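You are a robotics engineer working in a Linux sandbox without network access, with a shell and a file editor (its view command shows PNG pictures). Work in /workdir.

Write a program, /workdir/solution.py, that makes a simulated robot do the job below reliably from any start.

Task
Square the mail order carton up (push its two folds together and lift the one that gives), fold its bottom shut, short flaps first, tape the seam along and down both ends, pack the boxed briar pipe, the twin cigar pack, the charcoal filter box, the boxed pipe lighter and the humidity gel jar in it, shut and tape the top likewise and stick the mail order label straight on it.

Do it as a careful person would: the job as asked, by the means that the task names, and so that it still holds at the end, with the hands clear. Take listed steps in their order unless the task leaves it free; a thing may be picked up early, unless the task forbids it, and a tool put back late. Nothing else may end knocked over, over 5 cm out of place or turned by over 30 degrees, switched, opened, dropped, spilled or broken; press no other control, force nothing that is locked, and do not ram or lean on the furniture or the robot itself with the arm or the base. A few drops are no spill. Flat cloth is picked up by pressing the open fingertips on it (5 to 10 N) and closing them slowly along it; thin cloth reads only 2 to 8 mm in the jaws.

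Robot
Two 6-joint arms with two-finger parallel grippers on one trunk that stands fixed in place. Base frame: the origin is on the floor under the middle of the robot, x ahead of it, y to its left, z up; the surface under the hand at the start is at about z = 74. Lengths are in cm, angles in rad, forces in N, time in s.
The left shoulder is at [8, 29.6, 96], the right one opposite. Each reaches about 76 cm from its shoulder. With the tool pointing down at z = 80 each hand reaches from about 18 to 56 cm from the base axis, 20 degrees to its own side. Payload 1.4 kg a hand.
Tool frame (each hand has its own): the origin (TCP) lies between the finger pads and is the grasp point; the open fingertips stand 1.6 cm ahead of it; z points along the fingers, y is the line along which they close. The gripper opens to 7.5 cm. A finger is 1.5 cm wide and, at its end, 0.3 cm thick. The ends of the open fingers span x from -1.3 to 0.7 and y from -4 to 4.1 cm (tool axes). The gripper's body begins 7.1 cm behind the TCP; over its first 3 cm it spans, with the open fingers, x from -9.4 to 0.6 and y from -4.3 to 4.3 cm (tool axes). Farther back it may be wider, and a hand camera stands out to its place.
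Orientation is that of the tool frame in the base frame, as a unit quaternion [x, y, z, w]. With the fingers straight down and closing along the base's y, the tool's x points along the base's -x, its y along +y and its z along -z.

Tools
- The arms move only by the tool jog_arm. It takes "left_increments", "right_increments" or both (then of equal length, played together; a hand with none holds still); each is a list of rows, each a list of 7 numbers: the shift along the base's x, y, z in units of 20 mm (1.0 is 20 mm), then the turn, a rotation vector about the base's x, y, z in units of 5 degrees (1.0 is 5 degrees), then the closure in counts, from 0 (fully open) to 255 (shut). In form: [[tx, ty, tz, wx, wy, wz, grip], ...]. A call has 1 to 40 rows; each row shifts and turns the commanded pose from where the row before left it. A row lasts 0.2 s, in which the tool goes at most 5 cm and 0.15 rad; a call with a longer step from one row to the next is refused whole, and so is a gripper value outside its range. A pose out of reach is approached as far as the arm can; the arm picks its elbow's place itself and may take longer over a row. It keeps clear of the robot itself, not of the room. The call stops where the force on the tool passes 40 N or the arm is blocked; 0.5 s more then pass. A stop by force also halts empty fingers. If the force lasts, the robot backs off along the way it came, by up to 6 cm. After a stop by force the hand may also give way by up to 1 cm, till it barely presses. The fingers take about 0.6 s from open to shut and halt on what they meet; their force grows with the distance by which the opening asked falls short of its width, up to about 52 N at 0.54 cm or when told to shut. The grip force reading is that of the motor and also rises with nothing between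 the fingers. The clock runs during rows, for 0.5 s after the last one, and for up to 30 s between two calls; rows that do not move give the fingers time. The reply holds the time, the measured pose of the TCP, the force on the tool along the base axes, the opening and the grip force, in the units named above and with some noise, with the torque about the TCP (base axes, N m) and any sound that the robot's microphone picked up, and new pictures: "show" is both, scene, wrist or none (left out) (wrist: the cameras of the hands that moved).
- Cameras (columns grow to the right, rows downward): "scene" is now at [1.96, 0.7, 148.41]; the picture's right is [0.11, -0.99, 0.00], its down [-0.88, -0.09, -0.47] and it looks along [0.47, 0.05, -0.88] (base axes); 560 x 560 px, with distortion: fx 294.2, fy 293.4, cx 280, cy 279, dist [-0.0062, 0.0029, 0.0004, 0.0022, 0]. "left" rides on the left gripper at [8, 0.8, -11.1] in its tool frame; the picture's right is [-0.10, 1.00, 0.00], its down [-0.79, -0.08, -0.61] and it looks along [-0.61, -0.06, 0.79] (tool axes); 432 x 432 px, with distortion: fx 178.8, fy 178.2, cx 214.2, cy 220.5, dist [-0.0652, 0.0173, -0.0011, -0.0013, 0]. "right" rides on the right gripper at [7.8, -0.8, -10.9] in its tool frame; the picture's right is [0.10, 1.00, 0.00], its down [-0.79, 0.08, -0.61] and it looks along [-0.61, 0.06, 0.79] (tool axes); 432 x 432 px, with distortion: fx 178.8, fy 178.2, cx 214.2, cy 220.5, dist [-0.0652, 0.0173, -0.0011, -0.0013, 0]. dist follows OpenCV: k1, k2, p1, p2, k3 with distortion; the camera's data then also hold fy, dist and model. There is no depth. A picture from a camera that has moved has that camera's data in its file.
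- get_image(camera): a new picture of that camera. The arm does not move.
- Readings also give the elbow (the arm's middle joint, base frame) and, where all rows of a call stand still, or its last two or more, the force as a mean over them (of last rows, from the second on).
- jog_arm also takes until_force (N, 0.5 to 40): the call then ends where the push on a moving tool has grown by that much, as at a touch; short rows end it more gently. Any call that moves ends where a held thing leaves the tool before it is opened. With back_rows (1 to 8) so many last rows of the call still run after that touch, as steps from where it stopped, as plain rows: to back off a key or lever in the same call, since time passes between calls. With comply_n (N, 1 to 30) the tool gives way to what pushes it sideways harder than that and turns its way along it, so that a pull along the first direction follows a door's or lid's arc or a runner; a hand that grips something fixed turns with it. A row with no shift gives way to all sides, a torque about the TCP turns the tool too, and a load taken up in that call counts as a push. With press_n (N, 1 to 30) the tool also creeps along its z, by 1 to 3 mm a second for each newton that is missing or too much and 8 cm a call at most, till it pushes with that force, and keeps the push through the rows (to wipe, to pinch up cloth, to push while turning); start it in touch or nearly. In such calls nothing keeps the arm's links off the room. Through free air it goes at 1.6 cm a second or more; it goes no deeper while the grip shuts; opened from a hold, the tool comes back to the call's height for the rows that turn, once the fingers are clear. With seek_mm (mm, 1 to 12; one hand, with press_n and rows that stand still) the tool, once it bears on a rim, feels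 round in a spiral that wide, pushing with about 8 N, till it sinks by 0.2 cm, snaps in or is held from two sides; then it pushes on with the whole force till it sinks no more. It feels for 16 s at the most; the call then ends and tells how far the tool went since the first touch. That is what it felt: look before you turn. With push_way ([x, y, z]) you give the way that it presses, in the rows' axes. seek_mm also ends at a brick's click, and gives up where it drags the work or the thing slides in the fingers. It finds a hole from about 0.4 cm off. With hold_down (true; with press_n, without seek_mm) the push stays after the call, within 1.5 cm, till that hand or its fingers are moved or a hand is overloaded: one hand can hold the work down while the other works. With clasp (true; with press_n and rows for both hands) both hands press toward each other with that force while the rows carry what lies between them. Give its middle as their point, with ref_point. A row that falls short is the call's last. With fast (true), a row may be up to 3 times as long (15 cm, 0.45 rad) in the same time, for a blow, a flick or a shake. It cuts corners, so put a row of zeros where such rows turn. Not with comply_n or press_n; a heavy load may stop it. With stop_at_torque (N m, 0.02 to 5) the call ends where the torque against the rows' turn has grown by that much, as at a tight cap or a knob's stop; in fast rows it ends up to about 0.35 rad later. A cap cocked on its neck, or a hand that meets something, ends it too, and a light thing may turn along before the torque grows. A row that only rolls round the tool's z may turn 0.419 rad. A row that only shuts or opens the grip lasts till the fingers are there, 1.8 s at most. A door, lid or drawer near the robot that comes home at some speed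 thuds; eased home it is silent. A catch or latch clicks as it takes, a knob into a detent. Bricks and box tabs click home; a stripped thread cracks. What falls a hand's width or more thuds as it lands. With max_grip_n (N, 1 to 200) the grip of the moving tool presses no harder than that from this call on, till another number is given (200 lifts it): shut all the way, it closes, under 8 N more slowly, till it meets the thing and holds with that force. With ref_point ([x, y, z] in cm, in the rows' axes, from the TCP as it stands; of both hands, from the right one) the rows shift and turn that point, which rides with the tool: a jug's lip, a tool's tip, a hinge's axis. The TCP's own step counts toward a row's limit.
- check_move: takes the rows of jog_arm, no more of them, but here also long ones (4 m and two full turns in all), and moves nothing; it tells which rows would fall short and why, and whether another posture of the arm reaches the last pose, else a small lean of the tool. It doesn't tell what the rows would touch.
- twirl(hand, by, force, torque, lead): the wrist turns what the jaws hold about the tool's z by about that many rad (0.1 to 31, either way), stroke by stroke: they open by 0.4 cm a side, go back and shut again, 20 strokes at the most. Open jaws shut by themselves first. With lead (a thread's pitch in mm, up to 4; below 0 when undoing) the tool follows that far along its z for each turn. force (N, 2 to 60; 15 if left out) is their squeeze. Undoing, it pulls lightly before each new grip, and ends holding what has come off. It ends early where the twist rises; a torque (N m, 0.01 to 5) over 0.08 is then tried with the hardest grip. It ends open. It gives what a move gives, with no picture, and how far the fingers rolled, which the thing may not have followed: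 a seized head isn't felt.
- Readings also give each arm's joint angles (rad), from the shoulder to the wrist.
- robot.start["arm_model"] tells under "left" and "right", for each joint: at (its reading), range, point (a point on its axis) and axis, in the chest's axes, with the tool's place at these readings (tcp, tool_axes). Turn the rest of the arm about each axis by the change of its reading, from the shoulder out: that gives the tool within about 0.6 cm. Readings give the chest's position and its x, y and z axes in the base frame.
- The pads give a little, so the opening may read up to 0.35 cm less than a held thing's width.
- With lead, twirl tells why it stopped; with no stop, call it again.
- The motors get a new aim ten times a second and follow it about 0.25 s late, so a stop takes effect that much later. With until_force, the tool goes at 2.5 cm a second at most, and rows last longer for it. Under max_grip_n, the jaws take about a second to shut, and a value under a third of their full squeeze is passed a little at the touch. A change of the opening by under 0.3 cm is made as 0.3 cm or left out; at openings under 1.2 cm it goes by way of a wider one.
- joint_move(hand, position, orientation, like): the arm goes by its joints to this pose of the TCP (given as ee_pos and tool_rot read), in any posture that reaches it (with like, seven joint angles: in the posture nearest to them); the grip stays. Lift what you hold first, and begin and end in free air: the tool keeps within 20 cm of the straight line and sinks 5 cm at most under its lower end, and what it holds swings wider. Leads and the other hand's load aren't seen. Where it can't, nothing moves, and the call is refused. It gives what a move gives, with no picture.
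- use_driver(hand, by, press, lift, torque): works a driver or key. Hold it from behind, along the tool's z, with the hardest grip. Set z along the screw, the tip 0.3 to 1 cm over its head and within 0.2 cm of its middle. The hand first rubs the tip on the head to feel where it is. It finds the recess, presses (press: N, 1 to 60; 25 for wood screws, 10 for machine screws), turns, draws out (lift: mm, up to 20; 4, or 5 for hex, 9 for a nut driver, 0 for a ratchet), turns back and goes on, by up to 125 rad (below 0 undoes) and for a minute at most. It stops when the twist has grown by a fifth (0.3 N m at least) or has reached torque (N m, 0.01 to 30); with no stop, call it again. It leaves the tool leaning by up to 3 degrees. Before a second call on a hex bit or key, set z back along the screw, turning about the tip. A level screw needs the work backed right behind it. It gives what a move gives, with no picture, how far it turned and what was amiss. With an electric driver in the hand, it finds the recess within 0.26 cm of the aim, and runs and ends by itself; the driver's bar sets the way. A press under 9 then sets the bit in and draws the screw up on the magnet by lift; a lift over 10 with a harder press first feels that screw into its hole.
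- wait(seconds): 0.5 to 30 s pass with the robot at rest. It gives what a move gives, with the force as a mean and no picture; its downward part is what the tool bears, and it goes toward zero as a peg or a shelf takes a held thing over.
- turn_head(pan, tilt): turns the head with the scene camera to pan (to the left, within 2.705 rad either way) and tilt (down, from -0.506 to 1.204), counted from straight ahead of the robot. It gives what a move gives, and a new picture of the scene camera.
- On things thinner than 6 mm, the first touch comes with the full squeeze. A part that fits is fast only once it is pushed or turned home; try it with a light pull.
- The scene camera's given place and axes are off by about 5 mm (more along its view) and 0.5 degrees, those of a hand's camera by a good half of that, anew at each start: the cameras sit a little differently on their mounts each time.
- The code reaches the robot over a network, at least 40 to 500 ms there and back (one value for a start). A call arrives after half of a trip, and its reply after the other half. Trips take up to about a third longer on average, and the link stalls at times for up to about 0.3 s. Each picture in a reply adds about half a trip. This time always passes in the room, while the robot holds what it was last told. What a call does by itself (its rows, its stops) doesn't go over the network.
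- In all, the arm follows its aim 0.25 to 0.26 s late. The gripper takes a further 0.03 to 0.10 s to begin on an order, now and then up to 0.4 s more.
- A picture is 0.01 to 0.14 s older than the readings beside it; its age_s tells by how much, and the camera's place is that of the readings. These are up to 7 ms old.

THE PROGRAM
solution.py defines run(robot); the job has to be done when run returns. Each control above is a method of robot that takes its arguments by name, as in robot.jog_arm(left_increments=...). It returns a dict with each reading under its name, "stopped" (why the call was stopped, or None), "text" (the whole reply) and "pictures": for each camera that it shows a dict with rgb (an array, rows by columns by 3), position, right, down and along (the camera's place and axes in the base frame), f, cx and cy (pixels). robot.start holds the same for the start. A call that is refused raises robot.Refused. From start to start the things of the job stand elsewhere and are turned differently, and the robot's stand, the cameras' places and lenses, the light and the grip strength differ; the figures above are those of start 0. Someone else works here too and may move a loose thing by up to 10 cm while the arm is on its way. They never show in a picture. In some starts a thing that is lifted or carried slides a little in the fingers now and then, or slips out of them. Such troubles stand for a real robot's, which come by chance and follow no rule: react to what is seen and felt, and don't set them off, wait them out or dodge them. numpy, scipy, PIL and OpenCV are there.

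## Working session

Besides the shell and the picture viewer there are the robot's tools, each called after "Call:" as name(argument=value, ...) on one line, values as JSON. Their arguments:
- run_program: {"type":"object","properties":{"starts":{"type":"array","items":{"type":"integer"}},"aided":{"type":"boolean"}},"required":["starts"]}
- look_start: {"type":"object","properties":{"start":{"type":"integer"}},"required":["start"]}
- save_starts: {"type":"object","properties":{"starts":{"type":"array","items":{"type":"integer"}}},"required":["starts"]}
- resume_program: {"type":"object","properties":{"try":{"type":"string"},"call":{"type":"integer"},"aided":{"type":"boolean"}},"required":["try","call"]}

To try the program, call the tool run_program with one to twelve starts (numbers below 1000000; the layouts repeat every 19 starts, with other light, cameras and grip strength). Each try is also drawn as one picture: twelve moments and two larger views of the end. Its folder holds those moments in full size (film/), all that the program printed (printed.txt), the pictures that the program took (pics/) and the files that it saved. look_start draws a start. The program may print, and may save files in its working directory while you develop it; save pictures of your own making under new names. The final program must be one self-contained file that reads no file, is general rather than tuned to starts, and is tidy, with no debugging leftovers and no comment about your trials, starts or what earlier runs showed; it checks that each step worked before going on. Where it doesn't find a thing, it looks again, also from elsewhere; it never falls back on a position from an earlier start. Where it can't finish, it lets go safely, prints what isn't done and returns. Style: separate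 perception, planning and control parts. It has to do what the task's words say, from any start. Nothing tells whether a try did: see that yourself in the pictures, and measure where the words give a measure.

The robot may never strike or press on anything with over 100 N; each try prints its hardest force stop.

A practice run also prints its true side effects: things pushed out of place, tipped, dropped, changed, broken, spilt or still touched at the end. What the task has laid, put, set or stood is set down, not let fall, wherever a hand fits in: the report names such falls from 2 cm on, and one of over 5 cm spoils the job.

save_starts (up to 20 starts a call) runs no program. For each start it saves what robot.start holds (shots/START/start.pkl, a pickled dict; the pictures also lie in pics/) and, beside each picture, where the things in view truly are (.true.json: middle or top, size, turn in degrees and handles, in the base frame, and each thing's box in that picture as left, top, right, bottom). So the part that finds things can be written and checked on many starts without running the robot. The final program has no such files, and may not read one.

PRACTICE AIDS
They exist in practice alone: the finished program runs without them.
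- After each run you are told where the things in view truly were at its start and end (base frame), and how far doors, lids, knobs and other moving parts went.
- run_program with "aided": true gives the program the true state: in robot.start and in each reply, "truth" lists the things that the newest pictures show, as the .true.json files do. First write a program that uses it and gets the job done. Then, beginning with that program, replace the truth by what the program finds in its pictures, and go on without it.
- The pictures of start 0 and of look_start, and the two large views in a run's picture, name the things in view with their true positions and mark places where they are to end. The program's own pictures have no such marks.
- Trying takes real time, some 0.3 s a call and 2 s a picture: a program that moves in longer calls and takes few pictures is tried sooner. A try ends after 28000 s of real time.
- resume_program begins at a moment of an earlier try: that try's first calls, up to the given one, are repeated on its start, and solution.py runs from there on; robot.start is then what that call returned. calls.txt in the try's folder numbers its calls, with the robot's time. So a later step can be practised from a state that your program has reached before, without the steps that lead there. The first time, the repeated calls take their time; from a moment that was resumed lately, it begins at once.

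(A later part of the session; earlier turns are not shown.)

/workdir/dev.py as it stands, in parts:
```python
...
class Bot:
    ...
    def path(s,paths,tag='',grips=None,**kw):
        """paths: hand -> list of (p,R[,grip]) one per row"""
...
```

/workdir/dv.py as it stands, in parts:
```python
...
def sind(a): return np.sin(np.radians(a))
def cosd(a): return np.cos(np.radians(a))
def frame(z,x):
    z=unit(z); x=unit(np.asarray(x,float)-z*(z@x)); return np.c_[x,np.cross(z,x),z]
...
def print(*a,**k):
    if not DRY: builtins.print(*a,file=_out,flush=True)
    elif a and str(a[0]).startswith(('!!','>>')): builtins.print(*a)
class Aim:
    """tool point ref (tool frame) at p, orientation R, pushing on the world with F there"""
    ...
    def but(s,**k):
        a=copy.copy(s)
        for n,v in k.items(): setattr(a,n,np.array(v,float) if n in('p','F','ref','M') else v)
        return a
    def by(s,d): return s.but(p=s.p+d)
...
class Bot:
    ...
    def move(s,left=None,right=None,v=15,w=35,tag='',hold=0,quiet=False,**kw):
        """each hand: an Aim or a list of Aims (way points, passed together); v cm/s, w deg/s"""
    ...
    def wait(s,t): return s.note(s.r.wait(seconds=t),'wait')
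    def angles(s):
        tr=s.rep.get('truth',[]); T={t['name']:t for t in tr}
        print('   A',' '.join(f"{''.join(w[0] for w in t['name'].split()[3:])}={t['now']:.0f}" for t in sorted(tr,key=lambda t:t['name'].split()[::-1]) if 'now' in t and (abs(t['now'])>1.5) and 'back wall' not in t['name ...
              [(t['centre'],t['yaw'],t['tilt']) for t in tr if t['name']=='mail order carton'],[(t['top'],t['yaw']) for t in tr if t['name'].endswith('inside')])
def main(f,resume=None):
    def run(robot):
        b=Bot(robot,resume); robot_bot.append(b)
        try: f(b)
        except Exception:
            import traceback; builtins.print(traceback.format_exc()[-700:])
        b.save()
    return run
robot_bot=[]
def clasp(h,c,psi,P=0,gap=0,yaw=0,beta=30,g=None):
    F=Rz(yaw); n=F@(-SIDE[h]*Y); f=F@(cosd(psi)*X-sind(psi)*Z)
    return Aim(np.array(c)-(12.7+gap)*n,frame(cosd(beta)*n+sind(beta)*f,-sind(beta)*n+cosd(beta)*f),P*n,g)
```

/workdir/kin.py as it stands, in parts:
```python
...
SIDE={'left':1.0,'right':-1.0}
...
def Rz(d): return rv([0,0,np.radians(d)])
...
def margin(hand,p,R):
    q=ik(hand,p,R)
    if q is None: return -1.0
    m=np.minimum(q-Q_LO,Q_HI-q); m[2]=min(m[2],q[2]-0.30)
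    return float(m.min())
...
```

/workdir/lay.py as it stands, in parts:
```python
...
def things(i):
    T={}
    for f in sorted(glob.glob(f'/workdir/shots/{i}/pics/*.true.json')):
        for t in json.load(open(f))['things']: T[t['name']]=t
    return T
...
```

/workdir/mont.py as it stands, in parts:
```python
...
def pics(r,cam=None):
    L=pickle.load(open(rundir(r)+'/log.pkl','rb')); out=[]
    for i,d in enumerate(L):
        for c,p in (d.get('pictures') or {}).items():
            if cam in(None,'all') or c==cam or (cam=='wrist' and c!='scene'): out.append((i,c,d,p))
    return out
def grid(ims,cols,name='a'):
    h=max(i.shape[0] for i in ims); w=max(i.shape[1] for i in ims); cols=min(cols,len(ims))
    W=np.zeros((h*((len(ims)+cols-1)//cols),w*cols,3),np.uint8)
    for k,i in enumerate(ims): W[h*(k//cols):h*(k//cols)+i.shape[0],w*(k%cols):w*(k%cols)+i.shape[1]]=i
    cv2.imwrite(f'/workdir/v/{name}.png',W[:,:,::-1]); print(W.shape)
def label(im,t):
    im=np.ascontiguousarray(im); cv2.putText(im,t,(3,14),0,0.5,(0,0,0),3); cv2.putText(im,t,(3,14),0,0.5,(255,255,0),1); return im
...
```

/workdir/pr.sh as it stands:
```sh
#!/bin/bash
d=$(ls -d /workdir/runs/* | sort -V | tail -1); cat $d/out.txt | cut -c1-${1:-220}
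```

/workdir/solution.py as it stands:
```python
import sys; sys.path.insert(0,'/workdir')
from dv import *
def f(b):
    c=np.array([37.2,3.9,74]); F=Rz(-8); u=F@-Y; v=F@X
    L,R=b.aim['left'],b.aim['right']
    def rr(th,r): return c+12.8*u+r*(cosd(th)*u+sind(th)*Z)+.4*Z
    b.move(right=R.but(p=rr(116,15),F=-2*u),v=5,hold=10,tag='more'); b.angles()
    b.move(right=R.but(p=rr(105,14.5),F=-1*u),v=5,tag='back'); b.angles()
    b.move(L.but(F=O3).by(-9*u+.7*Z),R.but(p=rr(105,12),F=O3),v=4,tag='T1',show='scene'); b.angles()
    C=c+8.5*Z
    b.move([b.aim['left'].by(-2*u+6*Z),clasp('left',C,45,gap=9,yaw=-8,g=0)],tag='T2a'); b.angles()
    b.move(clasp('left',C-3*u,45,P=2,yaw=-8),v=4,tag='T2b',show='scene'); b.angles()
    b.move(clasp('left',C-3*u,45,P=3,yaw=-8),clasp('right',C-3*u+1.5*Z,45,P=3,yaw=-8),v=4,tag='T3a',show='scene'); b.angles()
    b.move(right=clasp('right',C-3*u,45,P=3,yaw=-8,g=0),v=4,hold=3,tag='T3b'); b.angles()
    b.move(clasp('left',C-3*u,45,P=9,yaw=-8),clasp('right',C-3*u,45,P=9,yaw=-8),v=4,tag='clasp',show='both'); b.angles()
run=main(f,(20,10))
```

```bash
cd /workdir && cat kin.py && cat dry.py && cat mont.py && cat cam.py && cat lay.py | head -60
```

```text
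import numpy as np
from scipy.spatial.transform import Rotation as Rot
SIDE={'left':1.0,'right':-1.0}
Q_LO=np.array([-2.583,-1.536,0.035,-1.536,0.035,-2.059])
Q_HI=np.array([3.019,2.059,3.054,1.536,3.107,2.059])
def rv(v): return Rot.from_rotvec(np.asarray(v,float)).as_matrix()
def Rx(d): return rv([np.radians(d),0,0])
def Ry(d): return rv([0,np.radians(d),0])
def Rz(d): return rv([0,0,np.radians(d)])
def unit(v): v=np.asarray(v,float); return v/np.linalg.norm(v)
DOWN=np.diag([-1.,1.,-1.])
def geom(hand):
    s=SIDE[hand]
    P=np.array([[6,30*s,91.9],[8,30*s,96],[8,30*s,122.4],[2,30*s,146.9],[2,30*s,154.3],[2,30*s,154.3]],float)
    A=np.array([[0,0,-s],[0,1,0],[0,1,0],[0,1,0],[-s,0,0],[0,1,0]],float)
    t=np.array([6.4,30*s-16.63*s,154.3]); T=np.array([[1,0,0],[0,0,-s],[0,s,0]],float)
    return P,A,t,T
def fk(hand,q,points=False):
    P,A,t,T=geom(hand); R=np.eye(3); o=np.zeros(3); pts=[]; axes=[]
    for p,a,qi in zip(P,A,q):
        pts.append(R@p+o); axes.append(R@a)
        r=rv(a*qi); o=o+R@(p-r@p); R=R@r
    if points: return R@t+o,R@T,np.array(pts),np.array(axes)
    return R@t+o,R@T
def q6(q7): return np.array([q7[0],q7[1],q7[3],q7[4],q7[5],q7[6]])
def ik(hand,p,R):
    """joint angles of the elbow-up posture, or None"""
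    s=SIDE[hand]; p=np.asarray(p,float)
    W=p-4.4*R[:,0]-16.63*R[:,2]
    d=W-np.array([6,30*s,96]); az=np.arctan2(d[1],d[0])
    Ra=rv([0,0,-az])@R; z=Ra[:,2]
    q5=np.arccos(np.clip(-s*z[1],-1,1))
    pitch=np.arctan2(z[0],z[2])%(2*np.pi)
    if pitch>1.6*np.pi: pitch-=2*np.pi
    r=np.hypot(d[0],d[1])-2-7.4*np.sin(pitch); h=d[2]-7.4*np.cos(pitch)
    L1,L2,off=26.4,np.hypot(6,24.5),np.arctan2(6,24.5)
    D=np.hypot(r,h); c=(D*D-L1*L1-L2*L2)/(2*L1*L2)
    if abs(c)>1: return None
    e=np.arccos(c); q2=np.arctan2(r,h)-np.arctan2(L2*np.sin(e),L1+L2*np.cos(e)); q3=e+off
    q=np.array([-s*az,q2,q3,pitch-q2-q3,q5,0.])
    _,R0=fk(hand,q); M=R0.T@R
    q[5]=-s*np.arctan2(M[1,0],M[0,0])
    return q
def margin(hand,p,R):
    q=ik(hand,p,R)
    if q is None: return -1.0
    m=np.minimum(q-Q_LO,Q_HI-q); m[2]=min(m[2],q[2]-0.30)
    return float(m.min())
KP=np.array([80,80,80,10,10,10.])
def torques(hand,q,loads):
    _,_,P,A=fk(hand,q,True)
    return sum(np.einsum('ij,ij->i',A,np.cross((np.asarray(c)-P)/100,F)) for c,F in loads)
def ff(hand,p,R,loads,kp=KP):
    """command that rests at p,R under loads [(point, force on the tool)]"""
    q=ik(hand,p,R)
    if q is None: return p,R
    return fk(hand,q-torques(hand,q,loads)/kp)
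if __name__=='__main__':
    import pickle
    np.set_printoptions(precision=3,suppress=True)
    for i in [0,3,6]:
        s=pickle.load(open(f'shots/{i}/start.pkl','rb'))
        for h in SIDE:
            q=q6(s[h+'_joint angles']); p,R=fk(h,q)
            print(p-s[h+'_ee_pos'],Rot.from_matrix(R.T@Rot.from_quat(s[h+'_tool_rot']).as_matrix()).as_rotvec(),ik(h,p,R)-q)
    rng=np.random.default_rng(0); bad=0
    for k in range(500):
        for h in SIDE:
            q=rng.uniform([-1,0,.5,-1.4,.2,-2],[1,1.2,2.2,1.4,2.9,2]); p,R=fk(h,q); qq=ik(h,p,R)
            bad+= qq is None or np.abs(qq-q).max()>1e-4
    print(bad)
"""dry run of solution.py on a robot that is always where it is aimed: prints reach problems"""
import sys,pickle,numpy as np
sys.path.insert(0,'/workdir')
import dv
from kin import *
class Fake:
    class Refused(Exception): pass
    def __init__(s,start): s.start=start; s.t=0
    def rep(s,**k):
        b=dv.robot_bot[-1]; d=dict(b.last); d['stopped']=None; d['text']=''; d['pictures']={}; d['truth']=list(b.T.values())
        for h in SIDE:
            p,R=b.aim[h].tcp,b.aim[h].R; d[h+'_ee_pos']=list(p); d[h+'_tool_rot']=list(Rot.from_matrix(R).as_quat()); q=ik(h,p,R)
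            if q is not None: d[h+'_joint angles']=[q[0],q[1],0,*q[2:]]
        s.t+=max(len(k.get(h+'_increments',[])) for h in SIDE)*.2+.8+k.get('seconds',0)
        return d
    jog_arm=get_image=wait=turn_head=rep
import solution
F=Fake(pickle.load(open(f'/workdir/shots/{sys.argv[1] if len(sys.argv)>1 else 9}/start.pkl','rb')))
import lay; F.start['truth']=list(lay.things(int(sys.argv[1]) if len(sys.argv)>1 else 9).values())
solution.run(F); print('dry ok, time',round(F.t))
#!/usr/bin/env python3
"""mont.py RUN [cam] [cols] [scale] [crop x0,y0,x1,y1|-] [sel a:b|i,j,k] -> v/a.png"""
import sys,glob,pickle,cv2,numpy as np
def rundir(r):
    if r=='last': return sorted(glob.glob('/workdir/runs/*'),key=lambda p:(int(p.split('/')[-1].split('_')[0])))[-1]
    return glob.glob(f'/workdir/runs/{int(r):03d}_*')[0]
def pics(r,cam=None):
    L=pickle.load(open(rundir(r)+'/log.pkl','rb')); out=[]
    for i,d in enumerate(L):
        for c,p in (d.get('pictures') or {}).items():
            if cam in(None,'all') or c==cam or (cam=='wrist' and c!='scene'): out.append((i,c,d,p))
    return out
def grid(ims,cols,name='a'):
    h=max(i.shape[0] for i in ims); w=max(i.shape[1] for i in ims); cols=min(cols,len(ims))
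    W=np.zeros((h*((len(ims)+cols-1)//cols),w*cols,3),np.uint8)
    for k,i in enumerate(ims): W[h*(k//cols):h*(k//cols)+i.shape[0],w*(k%cols):w*(k%cols)+i.shape[1]]=i
    cv2.imwrite(f'/workdir/v/{name}.png',W[:,:,::-1]); print(W.shape)
def label(im,t):
    im=np.ascontiguousarray(im); cv2.putText(im,t,(3,14),0,0.5,(0,0,0),3); cv2.putText(im,t,(3,14),0,0.5,(255,255,0),1); return im
if __name__=='__main__':
    a=sys.argv[1:]+[None]*7
    P=pics(a[0],a[1]); cols=int(a[2] or 4); sc=float(a[3] or 1)
    if a[5] and a[5]!='-':
        P=eval(f'P[{a[5]}]') if ':' in a[5] else [P[int(k)] for k in a[5].split(',')]
    ims=[]
    for i,c,d,p in P:
        im=p['rgb']
        if a[4] and a[4]!='-' and (c=='scene' or a[1]!='all'):
            x0,y0,x1,y1=map(int,a[4].split(',')); im=im[y0:y1,x0:x1]
        im=cv2.resize(im,None,fx=sc,fy=sc,interpolation=cv2.INTER_CUBIC if sc>1 else cv2.INTER_AREA)
        ims.append(label(im,f"{i} {c[0]} {d['tag']}"))
    grid(ims,cols,a[6] or 'a')
import numpy as np, cv2
from kin import *
class Cam:
    def __init__(s,p):
        s.rgb=p['rgb']; s.t=np.array(p['position'],float)
        M=np.array([p['right'],p['down'],p['along']],float).T; u,_,v=np.linalg.svd(M); s.R=u@v
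        s.K=np.array([[p['f'],0,p['cx']],[0,p.get('fy',p['f']),p['cy']],[0,0,1.]]); s.d=np.array(p.get('dist',np.zeros(5)),float)
    def proj(s,P):
        P=np.asarray(P,float); X=(P.reshape(-1,3)-s.t)@s.R; x,y=X[:,0]/X[:,2],X[:,1]/X[:,2]; r=x*x+y*y; k1,k2,p1,p2,k3=s.d
        g=1+k1*r+k2*r*r+k3*r**3
        u=x*g+2*p1*x*y+p2*(r+2*x*x); v=y*g+p1*(r+2*y*y)+2*p2*x*y
        return np.c_[u*s.K[0,0]+s.K[0,2],v*s.K[1,1]+s.K[1,2]].reshape(P.shape[:-1]+(2,))
    def ray(s,uv):
        uv=np.asarray(uv,float); n=cv2.undistortPointsIter(uv.reshape(-1,1,2),s.K,s.d,None,None,(3,20,1e-6)).reshape(-1,2)
        return (np.c_[n,np.ones(len(n))]@s.R.T).reshape(uv.shape[:-1]+(3,))
    def onz(s,uv,z):
        d=s.ray(uv); return s.t+d*((z-s.t[2])/d[...,2:3])
    def ortho(s,z,x0,x1,y0,y1,res=0.1):
        xs=np.arange(x1,x0,-res); ys=np.arange(y1,y0,-res); X,Y=np.meshgrid(xs,ys,indexing='ij')
        uv=s.proj(np.stack([X,Y,np.full_like(X,z)],-1)).astype(np.float32)
        return cv2.remap(s.rgb,uv[...,0],uv[...,1],cv2.INTER_CUBIC)
def rect(c,size,yaw,z=None):
    R=Rz(yaw); c=np.array(c,float); 
    if z is not None: c[2]=z
    return np.array([c+R@[a*size[0]/2,b*size[1]/2,0] for a,b in((-1,-1),(1,-1),(1,1),(-1,1))])
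def draw(im,uv,sc=1,col=(255,0,255),closed=True):
    cv2.polylines(im,[np.round(((np.asarray(uv)+.5)*sc-.5)*8).astype(np.int32)],closed,col,1,cv2.LINE_AA,3)
import json,glob,cv2,numpy as np
from cam import rect
from kin import *
def things(i):
    T={}
    for f in sorted(glob.glob(f'/workdir/shots/{i}/pics/*.true.json')):
        for t in json.load(open(f))['things']: T[t['name']]=t
    return T
if __name__=='__main__':
  S=2.6; ims=[]
  def px(P): P=np.asarray(P); return np.c_[(58-P[...,1])*S,(92-P[...,0])*S].astype(np.int32)
  for i in range(19):
    T=things(i); im=np.full((int(88*S),int(130*S),3),245,np.uint8)
    for g in range(20,90,10): cv2.line(im,tuple(px([[g,58]])[0]),tuple(px([[g,-72]])[0]),(215,215,215))
    for g in range(-70,60,10): cv2.line(im,tuple(px([[4,g]])[0]),tuple(px([[92,g]])[0]),(215,215,215) if g else (150,150,150))
    for y in(30,-30): cv2.circle(im,tuple(px([[6,y]])[0]),12,(0,0,0),2)
    col={'pipe':(0,140,0),'cigar':(120,170,200),'filter':(200,60,0),'lighter':(0,0,220),'jar':(0,200,230),'label':(90,90,90),'gun':(0,0,150),'feeder':(0,0,0),'leaflet':(200,0,200)}
    for n,t in T.items():
        if n=='mail order carton':
            c=np.array(t['centre'])+Rz(t['yaw'])@[8.5,0,0]; cv2.fillPoly(im,[px(rect(c,[42,27],t['yaw']))],(110,160,200))
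        elif 'mail order carton' not in n:
            k=n.split()[-1]; k={'pack':'cigar','box':'filter'}.get(k,k); cv2.polylines(im,[px(rect(t['centre'],t['size'],t['yaw']))],True,col[k],2)
    cv2.putText(im,str(i),(4,18),0,.6,(0,0,0),2); cv2.rectangle(im,(0,0),im.shape[1::-1],(0,0,0)); ims.append(im)
  ims.append(ims[0]*0)
  cv2.imwrite('v/a.png',np.vstack([np.hstack(ims[k:k+5]) for k in range(0,20,5)]))
```

View /workdir/start0/pics/000_scene.png

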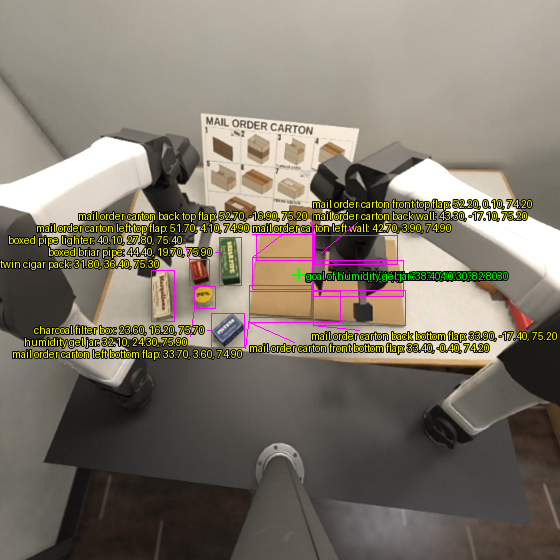

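```bash
cd /workdir && python3 lay.py && python3 -c "
import lay,json
T=lay.things(9)
for n,t in T.items(): print({k:v for k,v in t.items() if k not in('box',)})
"
```

```text
{'name': 'mail order carton', 'centre': [37.0, 3.4, 74.2], 'size': [25.0, 10.1, 0.4], 'yaw': -98.0, 'tilt': 0, 'foot_top_z': [74.0, 74.3]}
{'name': 'boxed briar pipe', 'centre': [58.5, 10.2, 75.9], 'size': [14.0, 4.8, 3.8], 'yaw': -84.0, 'tilt': 0, 'foot_top_z': [74.0, 77.8]}
{'name': 'mail order carton inside', 'top': [32.6, 4.0, 82.8], 'size': [23.8, 15.8], 'yaw': -98.0}
{'name': 'twin cigar pack', 'centre': [38.0, 39.1, 75.3], 'size': [14.0, 4.4, 2.6], 'yaw': -84.0, 'tilt': 0, 'foot_top_z': [74.0, 76.6]}
{'name': 'charcoal filter box', 'centre': [46.7, 32.5, 75.7], 'size': [7.0, 4.5, 3.5], 'yaw': 101.0, 'tilt': 0, 'foot_top_z': [74.0, 77.5]}
{'name': 'boxed pipe lighter', 'centre': [58.4, 27.5, 75.4], 'size': [6.5, 4.2, 2.8], 'yaw': 21.0, 'tilt': 0, 'foot_top_z': [74.0, 76.8]}
{'name': 'humidity gel jar', 'centre': [27.9, 29.9, 75.9], 'size': [4.9, 4.9, 3.9], 'yaw': -30.0, 'tilt': 0, 'foot_top_z': [74.0, 77.9]}
{'name': 'mail order label', 'centre': [48.9, -35.1, 81.5], 'size': [7.6, 11.4, 0.0], 'yaw': -98.0, 'tilt': 0, 'foot_top_z': [81.4, 81.6]}
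{'name': 'red tape gun', 'centre': [32.0, -47.0, 76.9], 'size': [30.7, 12.5, 5.8], 'yaw': 2.0, 'tilt': 0, 'foot_top_z': [74.0, 79.8], 'handles': [[22.7, -49.1, 76.9]]}
{'name': 'label feeder', 'centre': [51.5, -35.4, 77.7], 'size': [12.0, 11.8, 7.5], 'yaw': -98.0, 'tilt': 0, 'foot_top_z': [74.0, 81.5]}
{'name': 'mail order carton right wall', 'centre': [34.2, -17.4, 74.5], 'moves': 'turns', 'axis': [-0.99, 0.14, 0.0], 'pivot': [35.3, -9.0, 74.3], 'now': 2.0, 'shut_open': [90.0, 0.0]}
{'name': 'mail order carton right bottom flap', 'centre': [25.2, -16.2, 74.5], 'handles': [[22.2, -13.0, 74.4]], 'moves': 'turns', 'axis': [0.14, 0.99, -0.03], 'pivot': [29.5, -16.8, 74.5], 'now': -0.0, 'shut_open': [90.0, 0.0]}
{'name': 'mail order carton back wall', 'centre': [34.7, -13.4, 75.2], 'moves': 'turns', 'axis': [-0.99, 0.14, 0.0], 'pivot': [33.0, -25.8, 75.0], 'now': 178.0, 'shut_open': [90.0, 0.0]}
{'name': 'mail order carton back bottom flap', 'centre': [25.4, -12.1, 75.2], 'handles': [[21.4, -15.7, 75.2]], 'moves': 'turns', 'axis': [-0.14, -0.99, 0.0], 'pivot': [29.7, -12.7, 75.2], 'now': 0.0, 'shut_open': [90.0, 0.0]}
{'name': 'mail order carton back top flap', 'centre': [44.0, -14.7, 75.2], 'handles': [[47.4, -15.2, 75.2]], 'moves': 'turns', 'axis': [0.14, 0.99, 0.0], 'pivot': [39.7, -14.1, 75.2], 'now': 0.0, 'shut_open': [90.0, 0.0]}
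```

View /workdir/v/a.png

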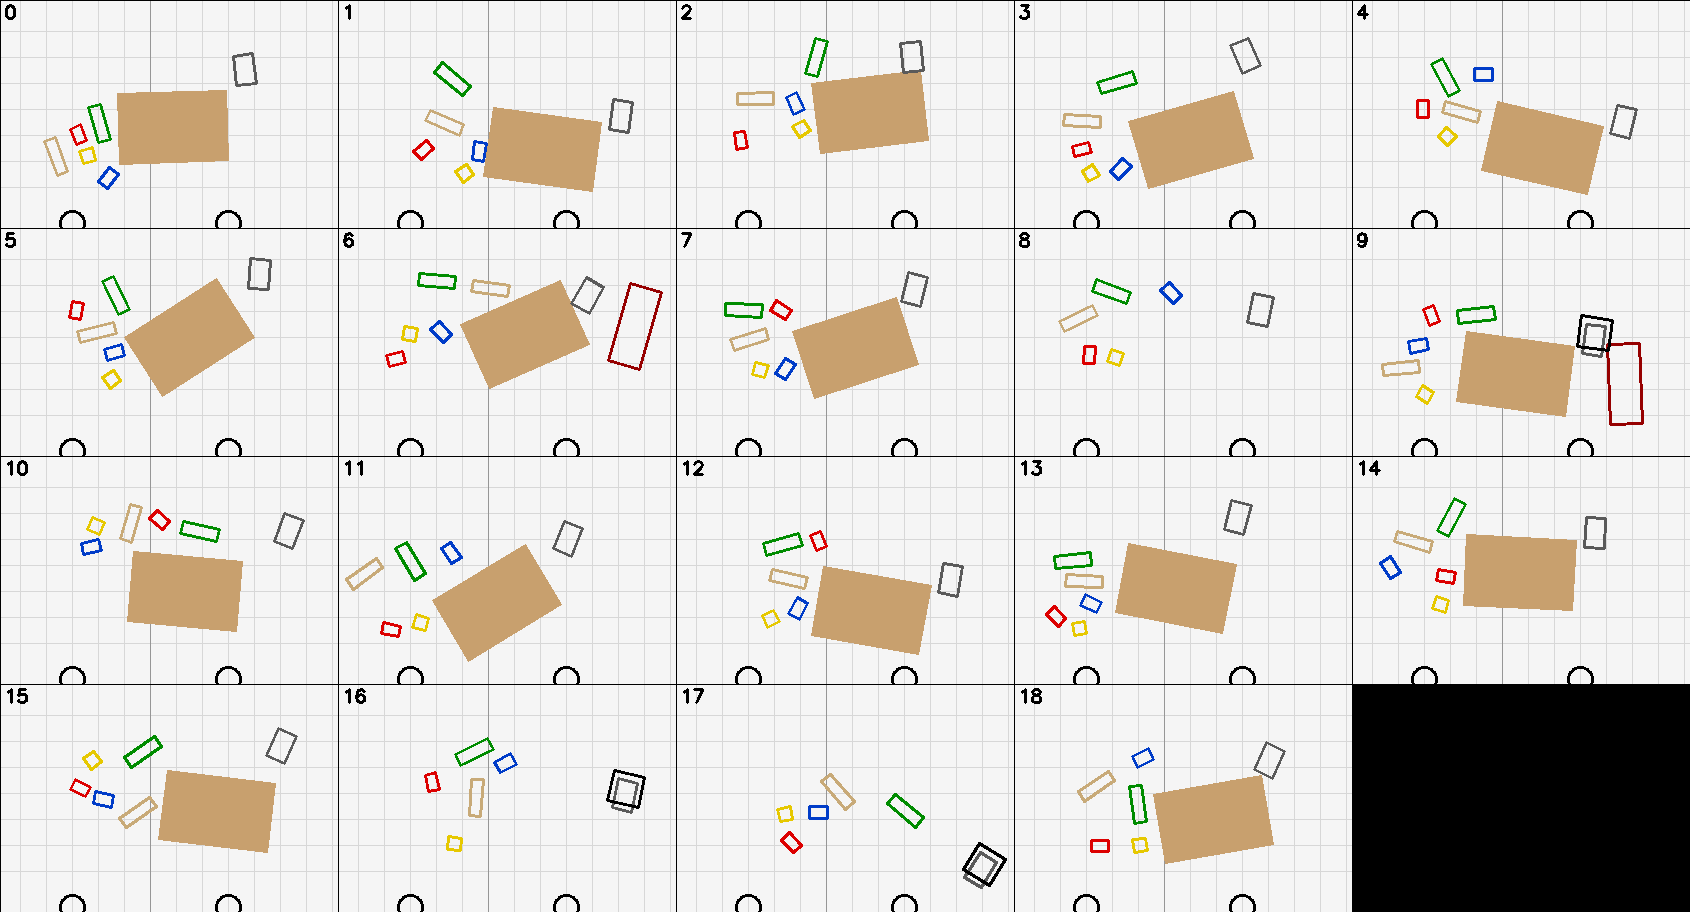

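```bash
cd /workdir && cat > s2.py <<'EOF'
from dv import *
import builtins; print=builtins.print
def cl(h,c,psi,beta,sg,gap=0,yaw=0):
    F=Rz(yaw); n=F@(-SIDE[h]*Y); f=F@(cosd(psi)*X-sind(psi)*Z)
    R=frame(cosd(beta)*n+sind(beta)*f,sg*(-sind(beta)*n+cosd(beta)*f))
    return np.array(c)-(12.7+gap)*n-R@TIP,R
for sg,beta in((1,30),(1,37),(-1,30),(-1,40),(-1,50)):
  print('sg',sg,'beta',beta)
  for z in(82.5,88,92):
    for x in(32,38,44,50):
        out=[]
        for y in(0,5,10):
            ok=[psi for psi in range(-20,170,5) if min(margin(h,*cl(h,(x,y,z),psi,beta,sg,gap)) for h in SIDE for gap in(0,3))>.1]
            out.append(f"{min(ok):4d}..{max(ok):3d}" if ok else '    -    ')
        print('  z',z,'x',x,*out)
EOF
python3 s2.py
```

```text
sg 1 beta 30
  z 82.5 x 32   55..135   75..125     -    
  z 82.5 x 38   35..125   40..120     -    
  z 82.5 x 44   30..115   30..110     -    
  z 82.5 x 50   20..105   20..100   20.. 20
  z 88 x 32   50..130   75..115     -    
  z 88 x 38   25..120   25..110     -    
  z 88 x 44   20..110   20..100     -    
  z 88 x 50   15..100   15.. 95   15.. 20
  z 92 x 32   40..120   75..105     -    
  z 92 x 38   20..115   20..100     -    
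  z 92 x 44   15..105   15.. 95     -    
  z 92 x 50   10.. 95   10.. 90    5.. 20
sg 1 beta 37
  z 82.5 x 32   55..135   55..130  105..120
  z 82.5 x 38   35..125   35..120   90..110
  z 82.5 x 44   30..115   30..110   30..105
  z 82.5 x 50   20..105   20..100   20.. 95
  z 88 x 32   50..125   50..115  105..105
  z 88 x 38   30..120   30..110   90..100
  z 88 x 44   20..110   20..105   20.. 95
  z 88 x 50   15..100   15.. 95   15.. 90
  z 92 x 32   40..120   40..110     -    
  z 92 x 38   25..110   25..105   90.. 95
  z 92 x 44   15..105   15..100   15.. 90
  z 92 x 50   10.. 95   10.. 90   10.. 85
sg -1 beta 30
  z 82.5 x 32   35..145   45..140     -    
  z 82.5 x 38   25..135   30..125   35.. 55
  z 82.5 x 44   20..125   20..115   20.. 65
  z 82.5 x 50   10..110   10..100   10.. 80
  z 88 x 32   25..135   30..125   35.. 45
  z 88 x 38   20..125   25..115   25.. 55
  z 88 x 44   10..115   15..105   15.. 65
  z 88 x 50    5..105    5.. 95    5.. 80
  z 92 x 32   20..130   20..115   25.. 45
  z 92 x 38   15..120   15..110   15.. 55
  z 92 x 44    5..110    5..100   10.. 65
  z 92 x 50    0..100    0.. 90    0.. 80
sg -1 beta 40
  z 82.5 x 32   40..145   45..135   45.. 45
  z 82.5 x 38   30..130   35..125   35.. 55
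  z 82.5 x 44   20..120   25..115   25.. 75
  z 82.5 x 50   15..110   15..105   15.. 95
  z 88 x 32   35..135   40..125   30.. 45
  z 88 x 38   20..125   25..115   25.. 55
  z 88 x 44   15..115   15..110   15.. 75
  z 88 x 50   10..105   10..100   10.. 90
  z 92 x 32   35..125   35..115   25.. 45
  z 92 x 38   15..115   15..110   15.. 55
  z 92 x 44   10..110   10..100   10.. 75
  z 92 x 50    5..100    5.. 95    5.. 85
sg -1 beta 50
  z 82.5 x 32   50..140   50..135   40.. 40
  z 82.5 x 38   30..130   35..125   35.. 50
  z 82.5 x 44   25..120   25..115   25..110
  z 82.5 x 50   15..110   20..105   15..100
  z 88 x 32   45..130   45..125   40.. 40
  z 88 x 38   25..120   25..115   25.. 50
  z 88 x 44   20..110   20..105   15.. 75
  z 88 x 50   10..105   10..100   10.. 95
  z 92 x 32   40..120   40..115   35.. 40
  z 92 x 38   15..115   15..110   15.. 50
  z 92 x 44   10..105   10..100   10.. 75
  z 92 x 50    5..100    5.. 95    5.. 90
```

```bash
cd /workdir && python3 - <<'EOF'
s=open('dv.py').read()
i=s.index('def clasp')
s=s[:i]+'''def clasp(h,c,psi,P=0,gap=0,yaw=0,beta=40,g=None):
    F=Rz(yaw); n=F@(-SIDE[h]*Y); f=F@(cosd(psi)*X-sind(psi)*Z)
    return Aim(np.array(c)-(12.7+gap)*n,frame(cosd(beta)*n+sind(beta)*f,sind(beta)*n-cosd(beta)*f),P*n,g,ref=(.6,0,1.6))
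def both(c,psi,P=0,gap=0,yaw=0,**k): return [clasp(h,c,psi,P,gap,yaw,**k) for h in SIDE]
def pairs(L): return [list(x) for x in zip(*L)]
'''
open('dv.py','w').write(s)
EOF
cat > solution.py <<'EOF'
import sys; sys.path.insert(0,'/workdir')
from dv import *
def f(b):
    c=np.array([37.2,3.9,74]); F=Rz(-8); u=F@-Y; v=F@X
    L,R=b.aim['left'],b.aim['right']
    def rr(th,r): return c+12.8*u+r*(cosd(th)*u+sind(th)*Z)+.4*Z
    b.move(right=R.but(p=rr(116,15),F=-2*u),v=5,hold=10,tag='more'); b.angles()
    b.move(right=R.but(p=rr(105,14.5),F=-1*u),v=5,tag='back'); b.angles()
    b.move(L.but(F=O3).by(-9*u+.7*Z),R.but(p=rr(105,12),F=O3),v=4,tag='T1',show='scene'); b.angles()
    C=c+9*Z-2*u; p0=35
    b.move([b.aim['left'].by(-2*u+6*Z),clasp('left',C,p0,gap=6,yaw=-8,g=0)],tag='T2a'); b.angles()
    b.move(clasp('left',C,p0,P=1,yaw=-8),v=4,tag='T2b',show='scene'); b.angles()
    b.move(clasp('left',C,p0,P=3,yaw=-8),clasp('right',C+1.5*Z,p0,P=3,yaw=-8),v=4,tag='T3a',show='scene'); b.angles()
    b.move(right=clasp('right',C,p0,P=3,yaw=-8,g=0),v=4,hold=3,tag='T3b'); b.angles()
    b.move(*both(C,p0,9,yaw=-8),v=4,tag='clasp',show='both'); b.angles()
    C1=np.array([38,0,92.5])
    b.move(*pairs([both(C+3*Z,p0,9,yaw=-8),both(C1,p0+25,9),both(C1,p0+60,9)]),v=8,tag='lift',show='scene'); b.angles()
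    b.move(*pairs([both(C1-2*Z-X,p0+80,9),both(C1-5*Z-X,p0+86,9)]),v=8,tag='down',show='scene'); b.angles()
    b.move(*both(C1-5*Z-X,p0+86,0,gap=0),v=3,tag='ease',show='scene'); b.angles()
run=main(f,(20,10))
EOF
python3 dry.py
```

```text
!! margin T3a right 9 10 0.04 [34.7 -7.7 85.3] [0.34, 0.64, 2.83, -1.49, 1.09, 1.87]
!! margin T3b right 1 5 -0.04 [34.8 -7.7 83.8] [0.34, 0.74, 2.81, -1.58, 1.09, 1.87]
!! margin clasp right 2 3 -0.06 [34.1 -6.6 84.7] [0.36, 0.74, 2.8, -1.6, 1.04, 1.87]
!! margin lift right 0 14 0.02 [34.1 -6.6 86.2] [0.36, 0.63, 2.82, -1.51, 1.04, 1.87]
dry ok, time 27
```

```bash
cd /workdir && sed -i 's/p0=35/p0=44/; s/p0+80/p0+72/; s/p0+86/p0+78/g; s/p0+60/p0+55/' solution.py && python3 dry.py
```

```text
dry ok, time 27
```

Call:
resume_program(try="runs/020_start9", call=10, aided=true)

```text
start 9: the program ran to its end; ended at 50 s after 11 calls; force stops 0; side effects: wc carton back is still touched; picture: runs/021_start9/film.png
truly, at the start (base frame, cm): mail order carton middle [37.0, 3.4, 74.2], turned -98.0 degrees; boxed briar pipe middle [58.5, 10.2, 75.9], turned -84.0 degrees; mail order carton inside top [32.6, 4.0, 82.8], turned -98.0 degrees; twin cigar pack middle [38.0, 39.1, 75.3], turned -84.0 degrees; charcoal filter box middle [46.7, 32.5, 75.7], turned 101.0 degrees; boxed pipe lighter middle [58.4, 27.5, 75.4], turned 21.0 degrees; humidity gel jar middle [27.9, 29.9, 75.9], turned -30.0 degrees; mail order label middle [48.9, -35.1, 81.5], turned -98.0 degrees; red tape gun middle [32.0, -47.0, 76.9], turned 2.0 degrees; label feeder middle [51.5, -35.4, 77.7], turned -98.0 degrees; mail order carton right wall middle [34.2, -17.4, 74.5], turned to 2.0 degrees (shut 90.0, open 0.0);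 mail order carton right bottom flap middle [25.2, -16.2, 74.5], turned to -0.0 degrees (shut 90.0, open 0.0); mail order carton back wall middle [34.7, -13.4, 75.2], turned to 178.0 degrees (shut 90.0, open 0.0); mail order carton back bottom flap middle [25.4, -12.1, 75.2], turned to 0.0 degrees (shut 90.0, open 0.0); mail order carton back top flap middle [44.0, -14.7, 75.2], turned to 0.0 degrees (shut 90.0, open 0.0)
truly, at the end (base frame, cm): mail order carton middle [40.0, 12.7, 74.2], turned -87.0 degrees; boxed briar pipe middle [58.5, 10.2, 75.9], turned -84.0 degrees; mail order carton inside top [35.6, 12.5, 82.8], turned -87.0 degrees; twin cigar pack middle [36.7, 36.7, 75.3], turned -93.0 degrees; charcoal filter box middle [46.7, 32.5, 75.7], turned 101.0 degrees; boxed pipe lighter middle [58.4, 27.5, 75.4], turned 21.0 degrees; humidity gel jar middle [27.9, 29.9, 75.9], turned -30.0 degrees; mail order label middle [48.9, -35.1, 81.5], turned -98.0 degrees; mail order carton left wall middle [39.7, 18.2, 79.1], turned to 32.9 degrees (shut 90.0, open 0.0); mail order carton right wall middle [41.0, -7.0, 78.8], turned to 32.9 degrees (shut 90.0, open 0.0); mail order carton right bottom flap middle [32.1, -7.5, 78.8], turned to 0.2 degrees (shut 90.0, open 0.0); mail order carton left bottom flap middle [30.7, 17.7, 79.1], turned to 0.2 degrees (shut 90.0, open 0.0); mail order carton back wall middle [40.7, -1.5, 83.8], turned to 147.1 degrees (shut 90.0, open 0.0); mail order carton back bottom flap middle [31.4, -2.0, 83.8], turned to 0.0 degrees (shut 90.0, open 0.0); mail order carton left top flap middle [48.7, 18.6, 79.1], turned to 1.1 degrees (shut 90.0, open 0.0); mail order carton front bottom flap middle [30.6, 12.2, 74.2], turned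 to 0.1 degrees (shut 90.0, open 0.0)
truly, parts that move: mail order carton right wall turns from 90 (shut) to 0 (open) degrees: 2 at the start, 2 to 118.7 on the way, 32.9 at the end; mail order carton right bottom flap turns from 90 (shut) to 0 (open) degrees: -0 at the start, -0 to 0.2 on the way, 0.2 at the end; mail order carton back wall turns from 90 (shut) to 0 (open) degrees: 178 at the start, 61.3 to 178 on the way, 147.1 at the end; mail order carton back bottom flap turns from 90 (shut) to 0 (open) degrees: 0 at the start, 0 to 0 on the way, 0 at the end; mail order carton back top flap turns from 90 (shut) to 0 (open) degrees: 0 at the start, 0 to 0.1 on the way, 0.1 at the end; mail order carton left wall turns from 90 (shut) to 0 (open) degrees: 2 at the start, 2 to 118.7 on the way, 32.9 at the end; mail order carton left top flap turns from 90 (shut) to 0 (open) degrees: 0 at the start, 0 to 1.1 on the way, 1.1 at the end; mail order carton left bottom flap turns from 90 (shut) to 0 (open) degrees: 0 at the start, 0 to 0.2 on the way, 0.2 at the end
```

```bash
cd /workdir && ./pr.sh 200; python3 mont.py last scene 4 1.2 120,120,440,380 -8:
```

```text
#11 more     t=26 r [35.9 -2.8 88.1] err [-0.4 -0.5  0.2] r [-0.  1. -0.] push [ 1.  5. -3.] w 0.0 
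   A lw=119 rw=119 [([37.0, 3.1, 74.6], -99.0, 2)] [([32.5, 3.6, 83.2], -99.0)]
#12 back     t=28 r [36.  -4.7 88.3] err [ 0.1  0.3 -0.2] r [0. 0. 0.] push [-0. -1.  1.] w 0.0 
   A lw=110 rw=110 [([37.0, 3.4, 74.2], -99.0, 0)] [([32.6, 4.1, 82.9], -99.0)]
#13 T1       t=31 l [40.2 24.5 75.1] err [ 0.2 -0.2  0.4] r [-0. -0.  0.] push [-0.  0. -1.] w 0.0 
#13 T1       t=31 r [35.9 -5.7 86.5] err [0.  0.  0.5] r [ 0. -0. -0.] push [ 0.  1. -2.] w 0.0 
   A lw=101 rw=101 [([37.2, 4.8, 74.2], -99.0, 0)] [([32.8, 5.5, 82.8], -99.0)]
#14 T2a      t=35 l [40.3 24.4 82.9] err [ 0.2  0.  -0.1] r [ 1. -0. -0.] push [-1.  1.  1.] w 7.48 
   A lw=92 rw=92 [([37.5, 6.7, 74.2], -99.0, 0)] [([33.1, 7.4, 82.8], -99.0)]
#15 T2b      t=37 l [39.8 19.  82.9] err [ 0.5  0.6 -0.1] r [ 1. -2.  0.] push [ 1. -5. -1.] w 7.48 
   A lw=90 rw=90 [([37.5, 6.6, 74.2], -98.0, 0)] [([33.1, 7.2, 82.8], -98.0)]
#16 T3a      t=40 l [39.4 18.6 82.9] err [ 0.2  0.1 -0.1] r [ 1. -1. -0.] push [-0. -3.  0.] w 7.48 
#16 T3a      t=40 r [35.8 -6.7 84.9] err [0.1 0.  0.4] r [ 0. -1.  1.] push [ 2.  5. -1.] w 0.0 
   A lw=88 rw=88 [([37.8, 6.4, 74.2], -96.0, 0)] [([33.3, 6.8, 82.8], -96.0)]
#17 T3b      t=42 r [35.6 -6.7 83.3] err [-0.1 -0.   0.3] r [ 0. -0.  1.] push [ 2.  5. -1.] w 7.5 
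   A lw=87 rw=87 [([37.9, 6.4, 74.2], -95.0, 0)] [([33.4, 6.8, 82.8], -95.0)]
#18 clasp    t=43 l [38.2 17.4 83.4] err [-1.  -1.1  0.4] r [-2.  1. -2.] push [-0. -4.  0.] w 7.48 
#18 clasp    t=43 r [35.1 -5.9 83.6] err [-0.6  0.8  0.6] r [ 1. -1.  2.] push [1. 5. 0.] w 7.5 
   A lw=63 rw=63 [([40.1, 7.3, 77.3], -85.0, 14)] [([35.5, 9.1, 85.7], -85.0)]
#19 lift     t=47 l [37.5 11.1 94. ] err [-0.5 -1.6  1.5] r [-4. -1. -2.] push [-0. -1. -1.] w 7.48 
#19 lift     t=47 r [ 37.4 -11.   93.7] err [-0.6  1.7  1.2] r [ 4. -0.  2.] push [ 0. -0.  1.] w 7.5 
   A lw=54 rw=54 [([39.9, 10.1, 74.2], -86.0, 0)] [([35.5, 9.7, 82.8], -86.0)]
#20 down     t=49 l [37.1 11.1 88.8] err [ 0.1 -1.6  1.3] r [-4. -1.  0.] push [-0. -0. -0.] w 7.48 
#20 down     t=49 r [ 36.9 -11.   88.8] err [-0.1  1.7  1.3] r [ 3. -0. -0.] push [ 0. -0.  0.] w 7.5 
   A lw=36 rw=36 [([40.0, 12.7, 74.2], -87.0, 0)] [([35.6, 12.5, 82.8], -87.0)]
#21 ease     t=50 l [37.  12.4 87.7] err [-0.  -0.3  0.2] r [-1. -0. -0.] push [ 0.  1. -0.] w 7.48 
#21 ease     t=50 r [ 37.  -12.4  87.9] err [0.  0.3 0.4] r [ 1. -0. -0.] push [-0. -1. -0.] w 7.5 
   A lw=33 rw=33 [([40.0, 12.7, 74.2], -87.0, 0)] [([35.6, 12.5, 82.8], -87.0)]
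(624, 1536, 3)
```

View /workdir/v/a.png

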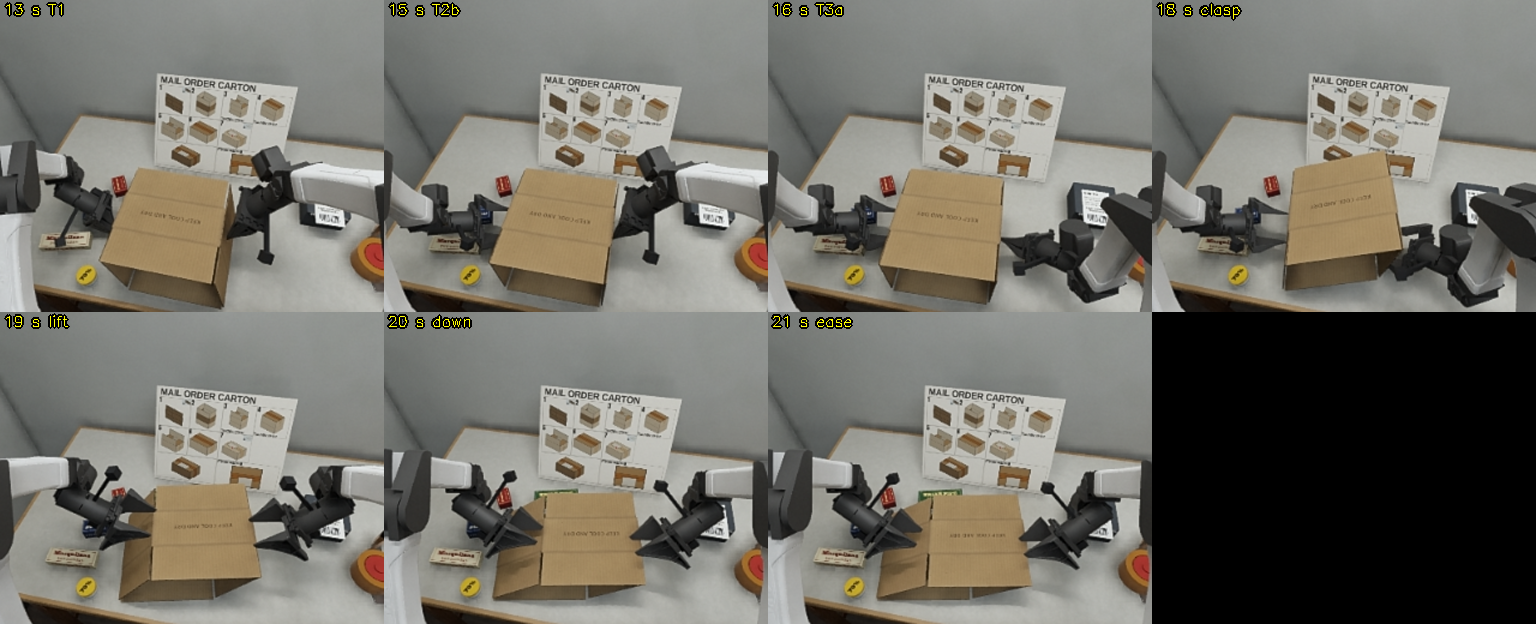

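```bash
cd /workdir && python3 - <<'EOF'
from mont import *
P=pics('last')
ims=[]
for i,c,d,p in P:
    if i in(16,18):
        im=p['rgb']
        if c=='scene': im=cv2.resize(im[220:400,150:450],None,fx=2.4,fy=2.4,interpolation=cv2.INTER_CUBIC)
        ims.append(label(im,f'{i}{c}'))
grid(ims,2)
EOF
```

```text
(864, 1440, 3)
```

View /workdir/v/a.png

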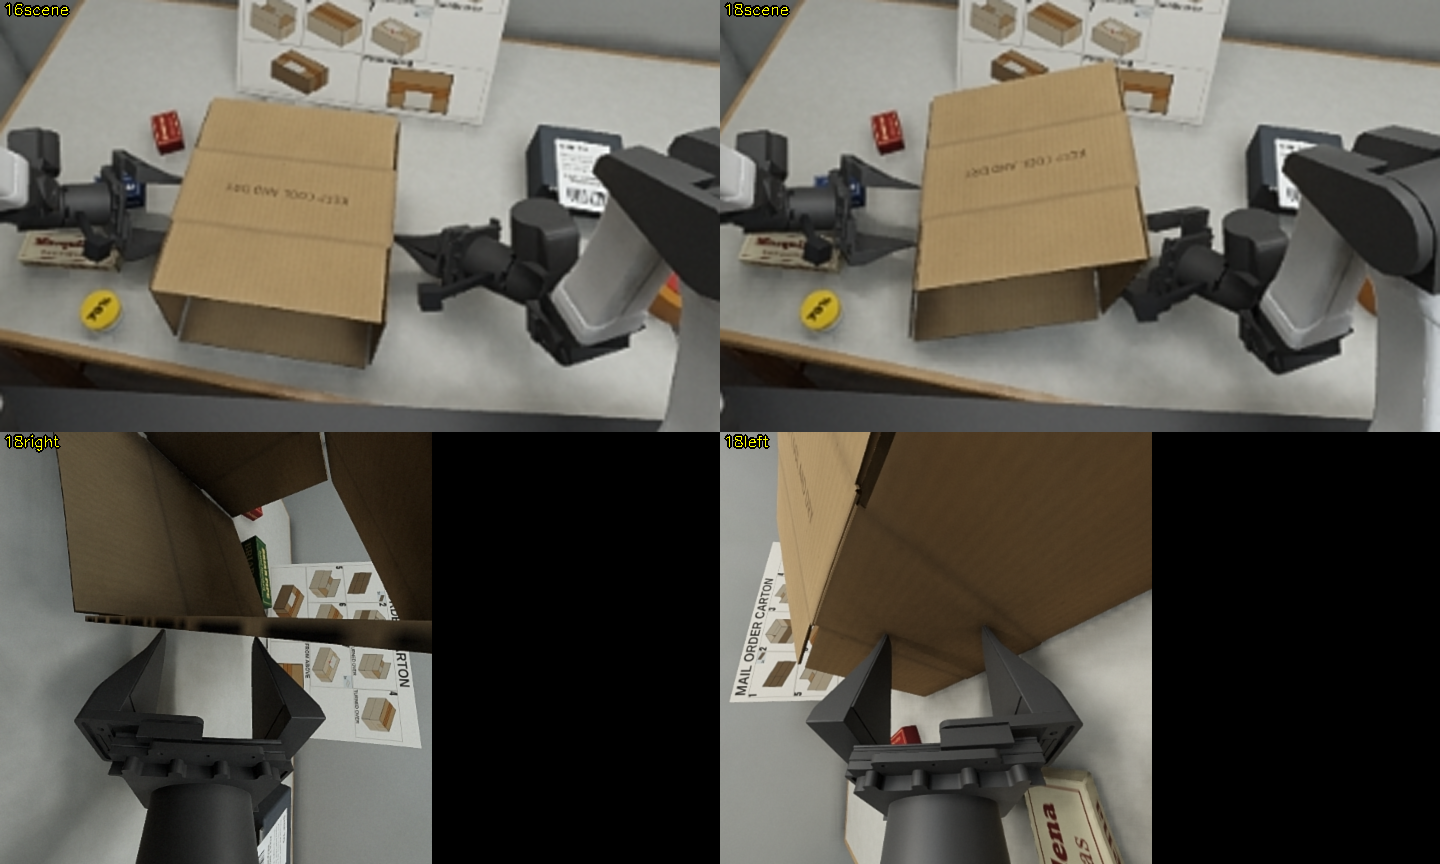

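```bash
cd /workdir && cat > solution.py <<'EOF'
import sys; sys.path.insert(0,'/workdir')
from dv import *
def f(b):
    c=np.array([37.2,3.9,74]); F=Rz(-8); u=F@-Y; v=F@X
    C=c+9*Z-2*u; p0=44
    b.move(*both(C,p0,3,yaw=-8),v=4,tag='c3',show='both'); b.angles()
    b.wait(2); b.angles()
    for P in(4.5,6,7.5,9):
        b.move(*both(C,p0,P,yaw=-8),v=1,tag='c',show='both' if P in(6,9) else 'scene'); b.angles()
run=main(f,(21,17))
EOF
python3 dry.py; sed -n 1,3p runs/021_start9/calls.txt; tail -3 runs/021_start9/calls.txt
```

```text
dry ok, time 9
1 3.7 s jog_arm
2 5.4 s jog_arm
3 6.9 s jog_arm
19 46.8 s jog_arm
20 48.6 s jog_arm
21 50.3 s jog_arm
```

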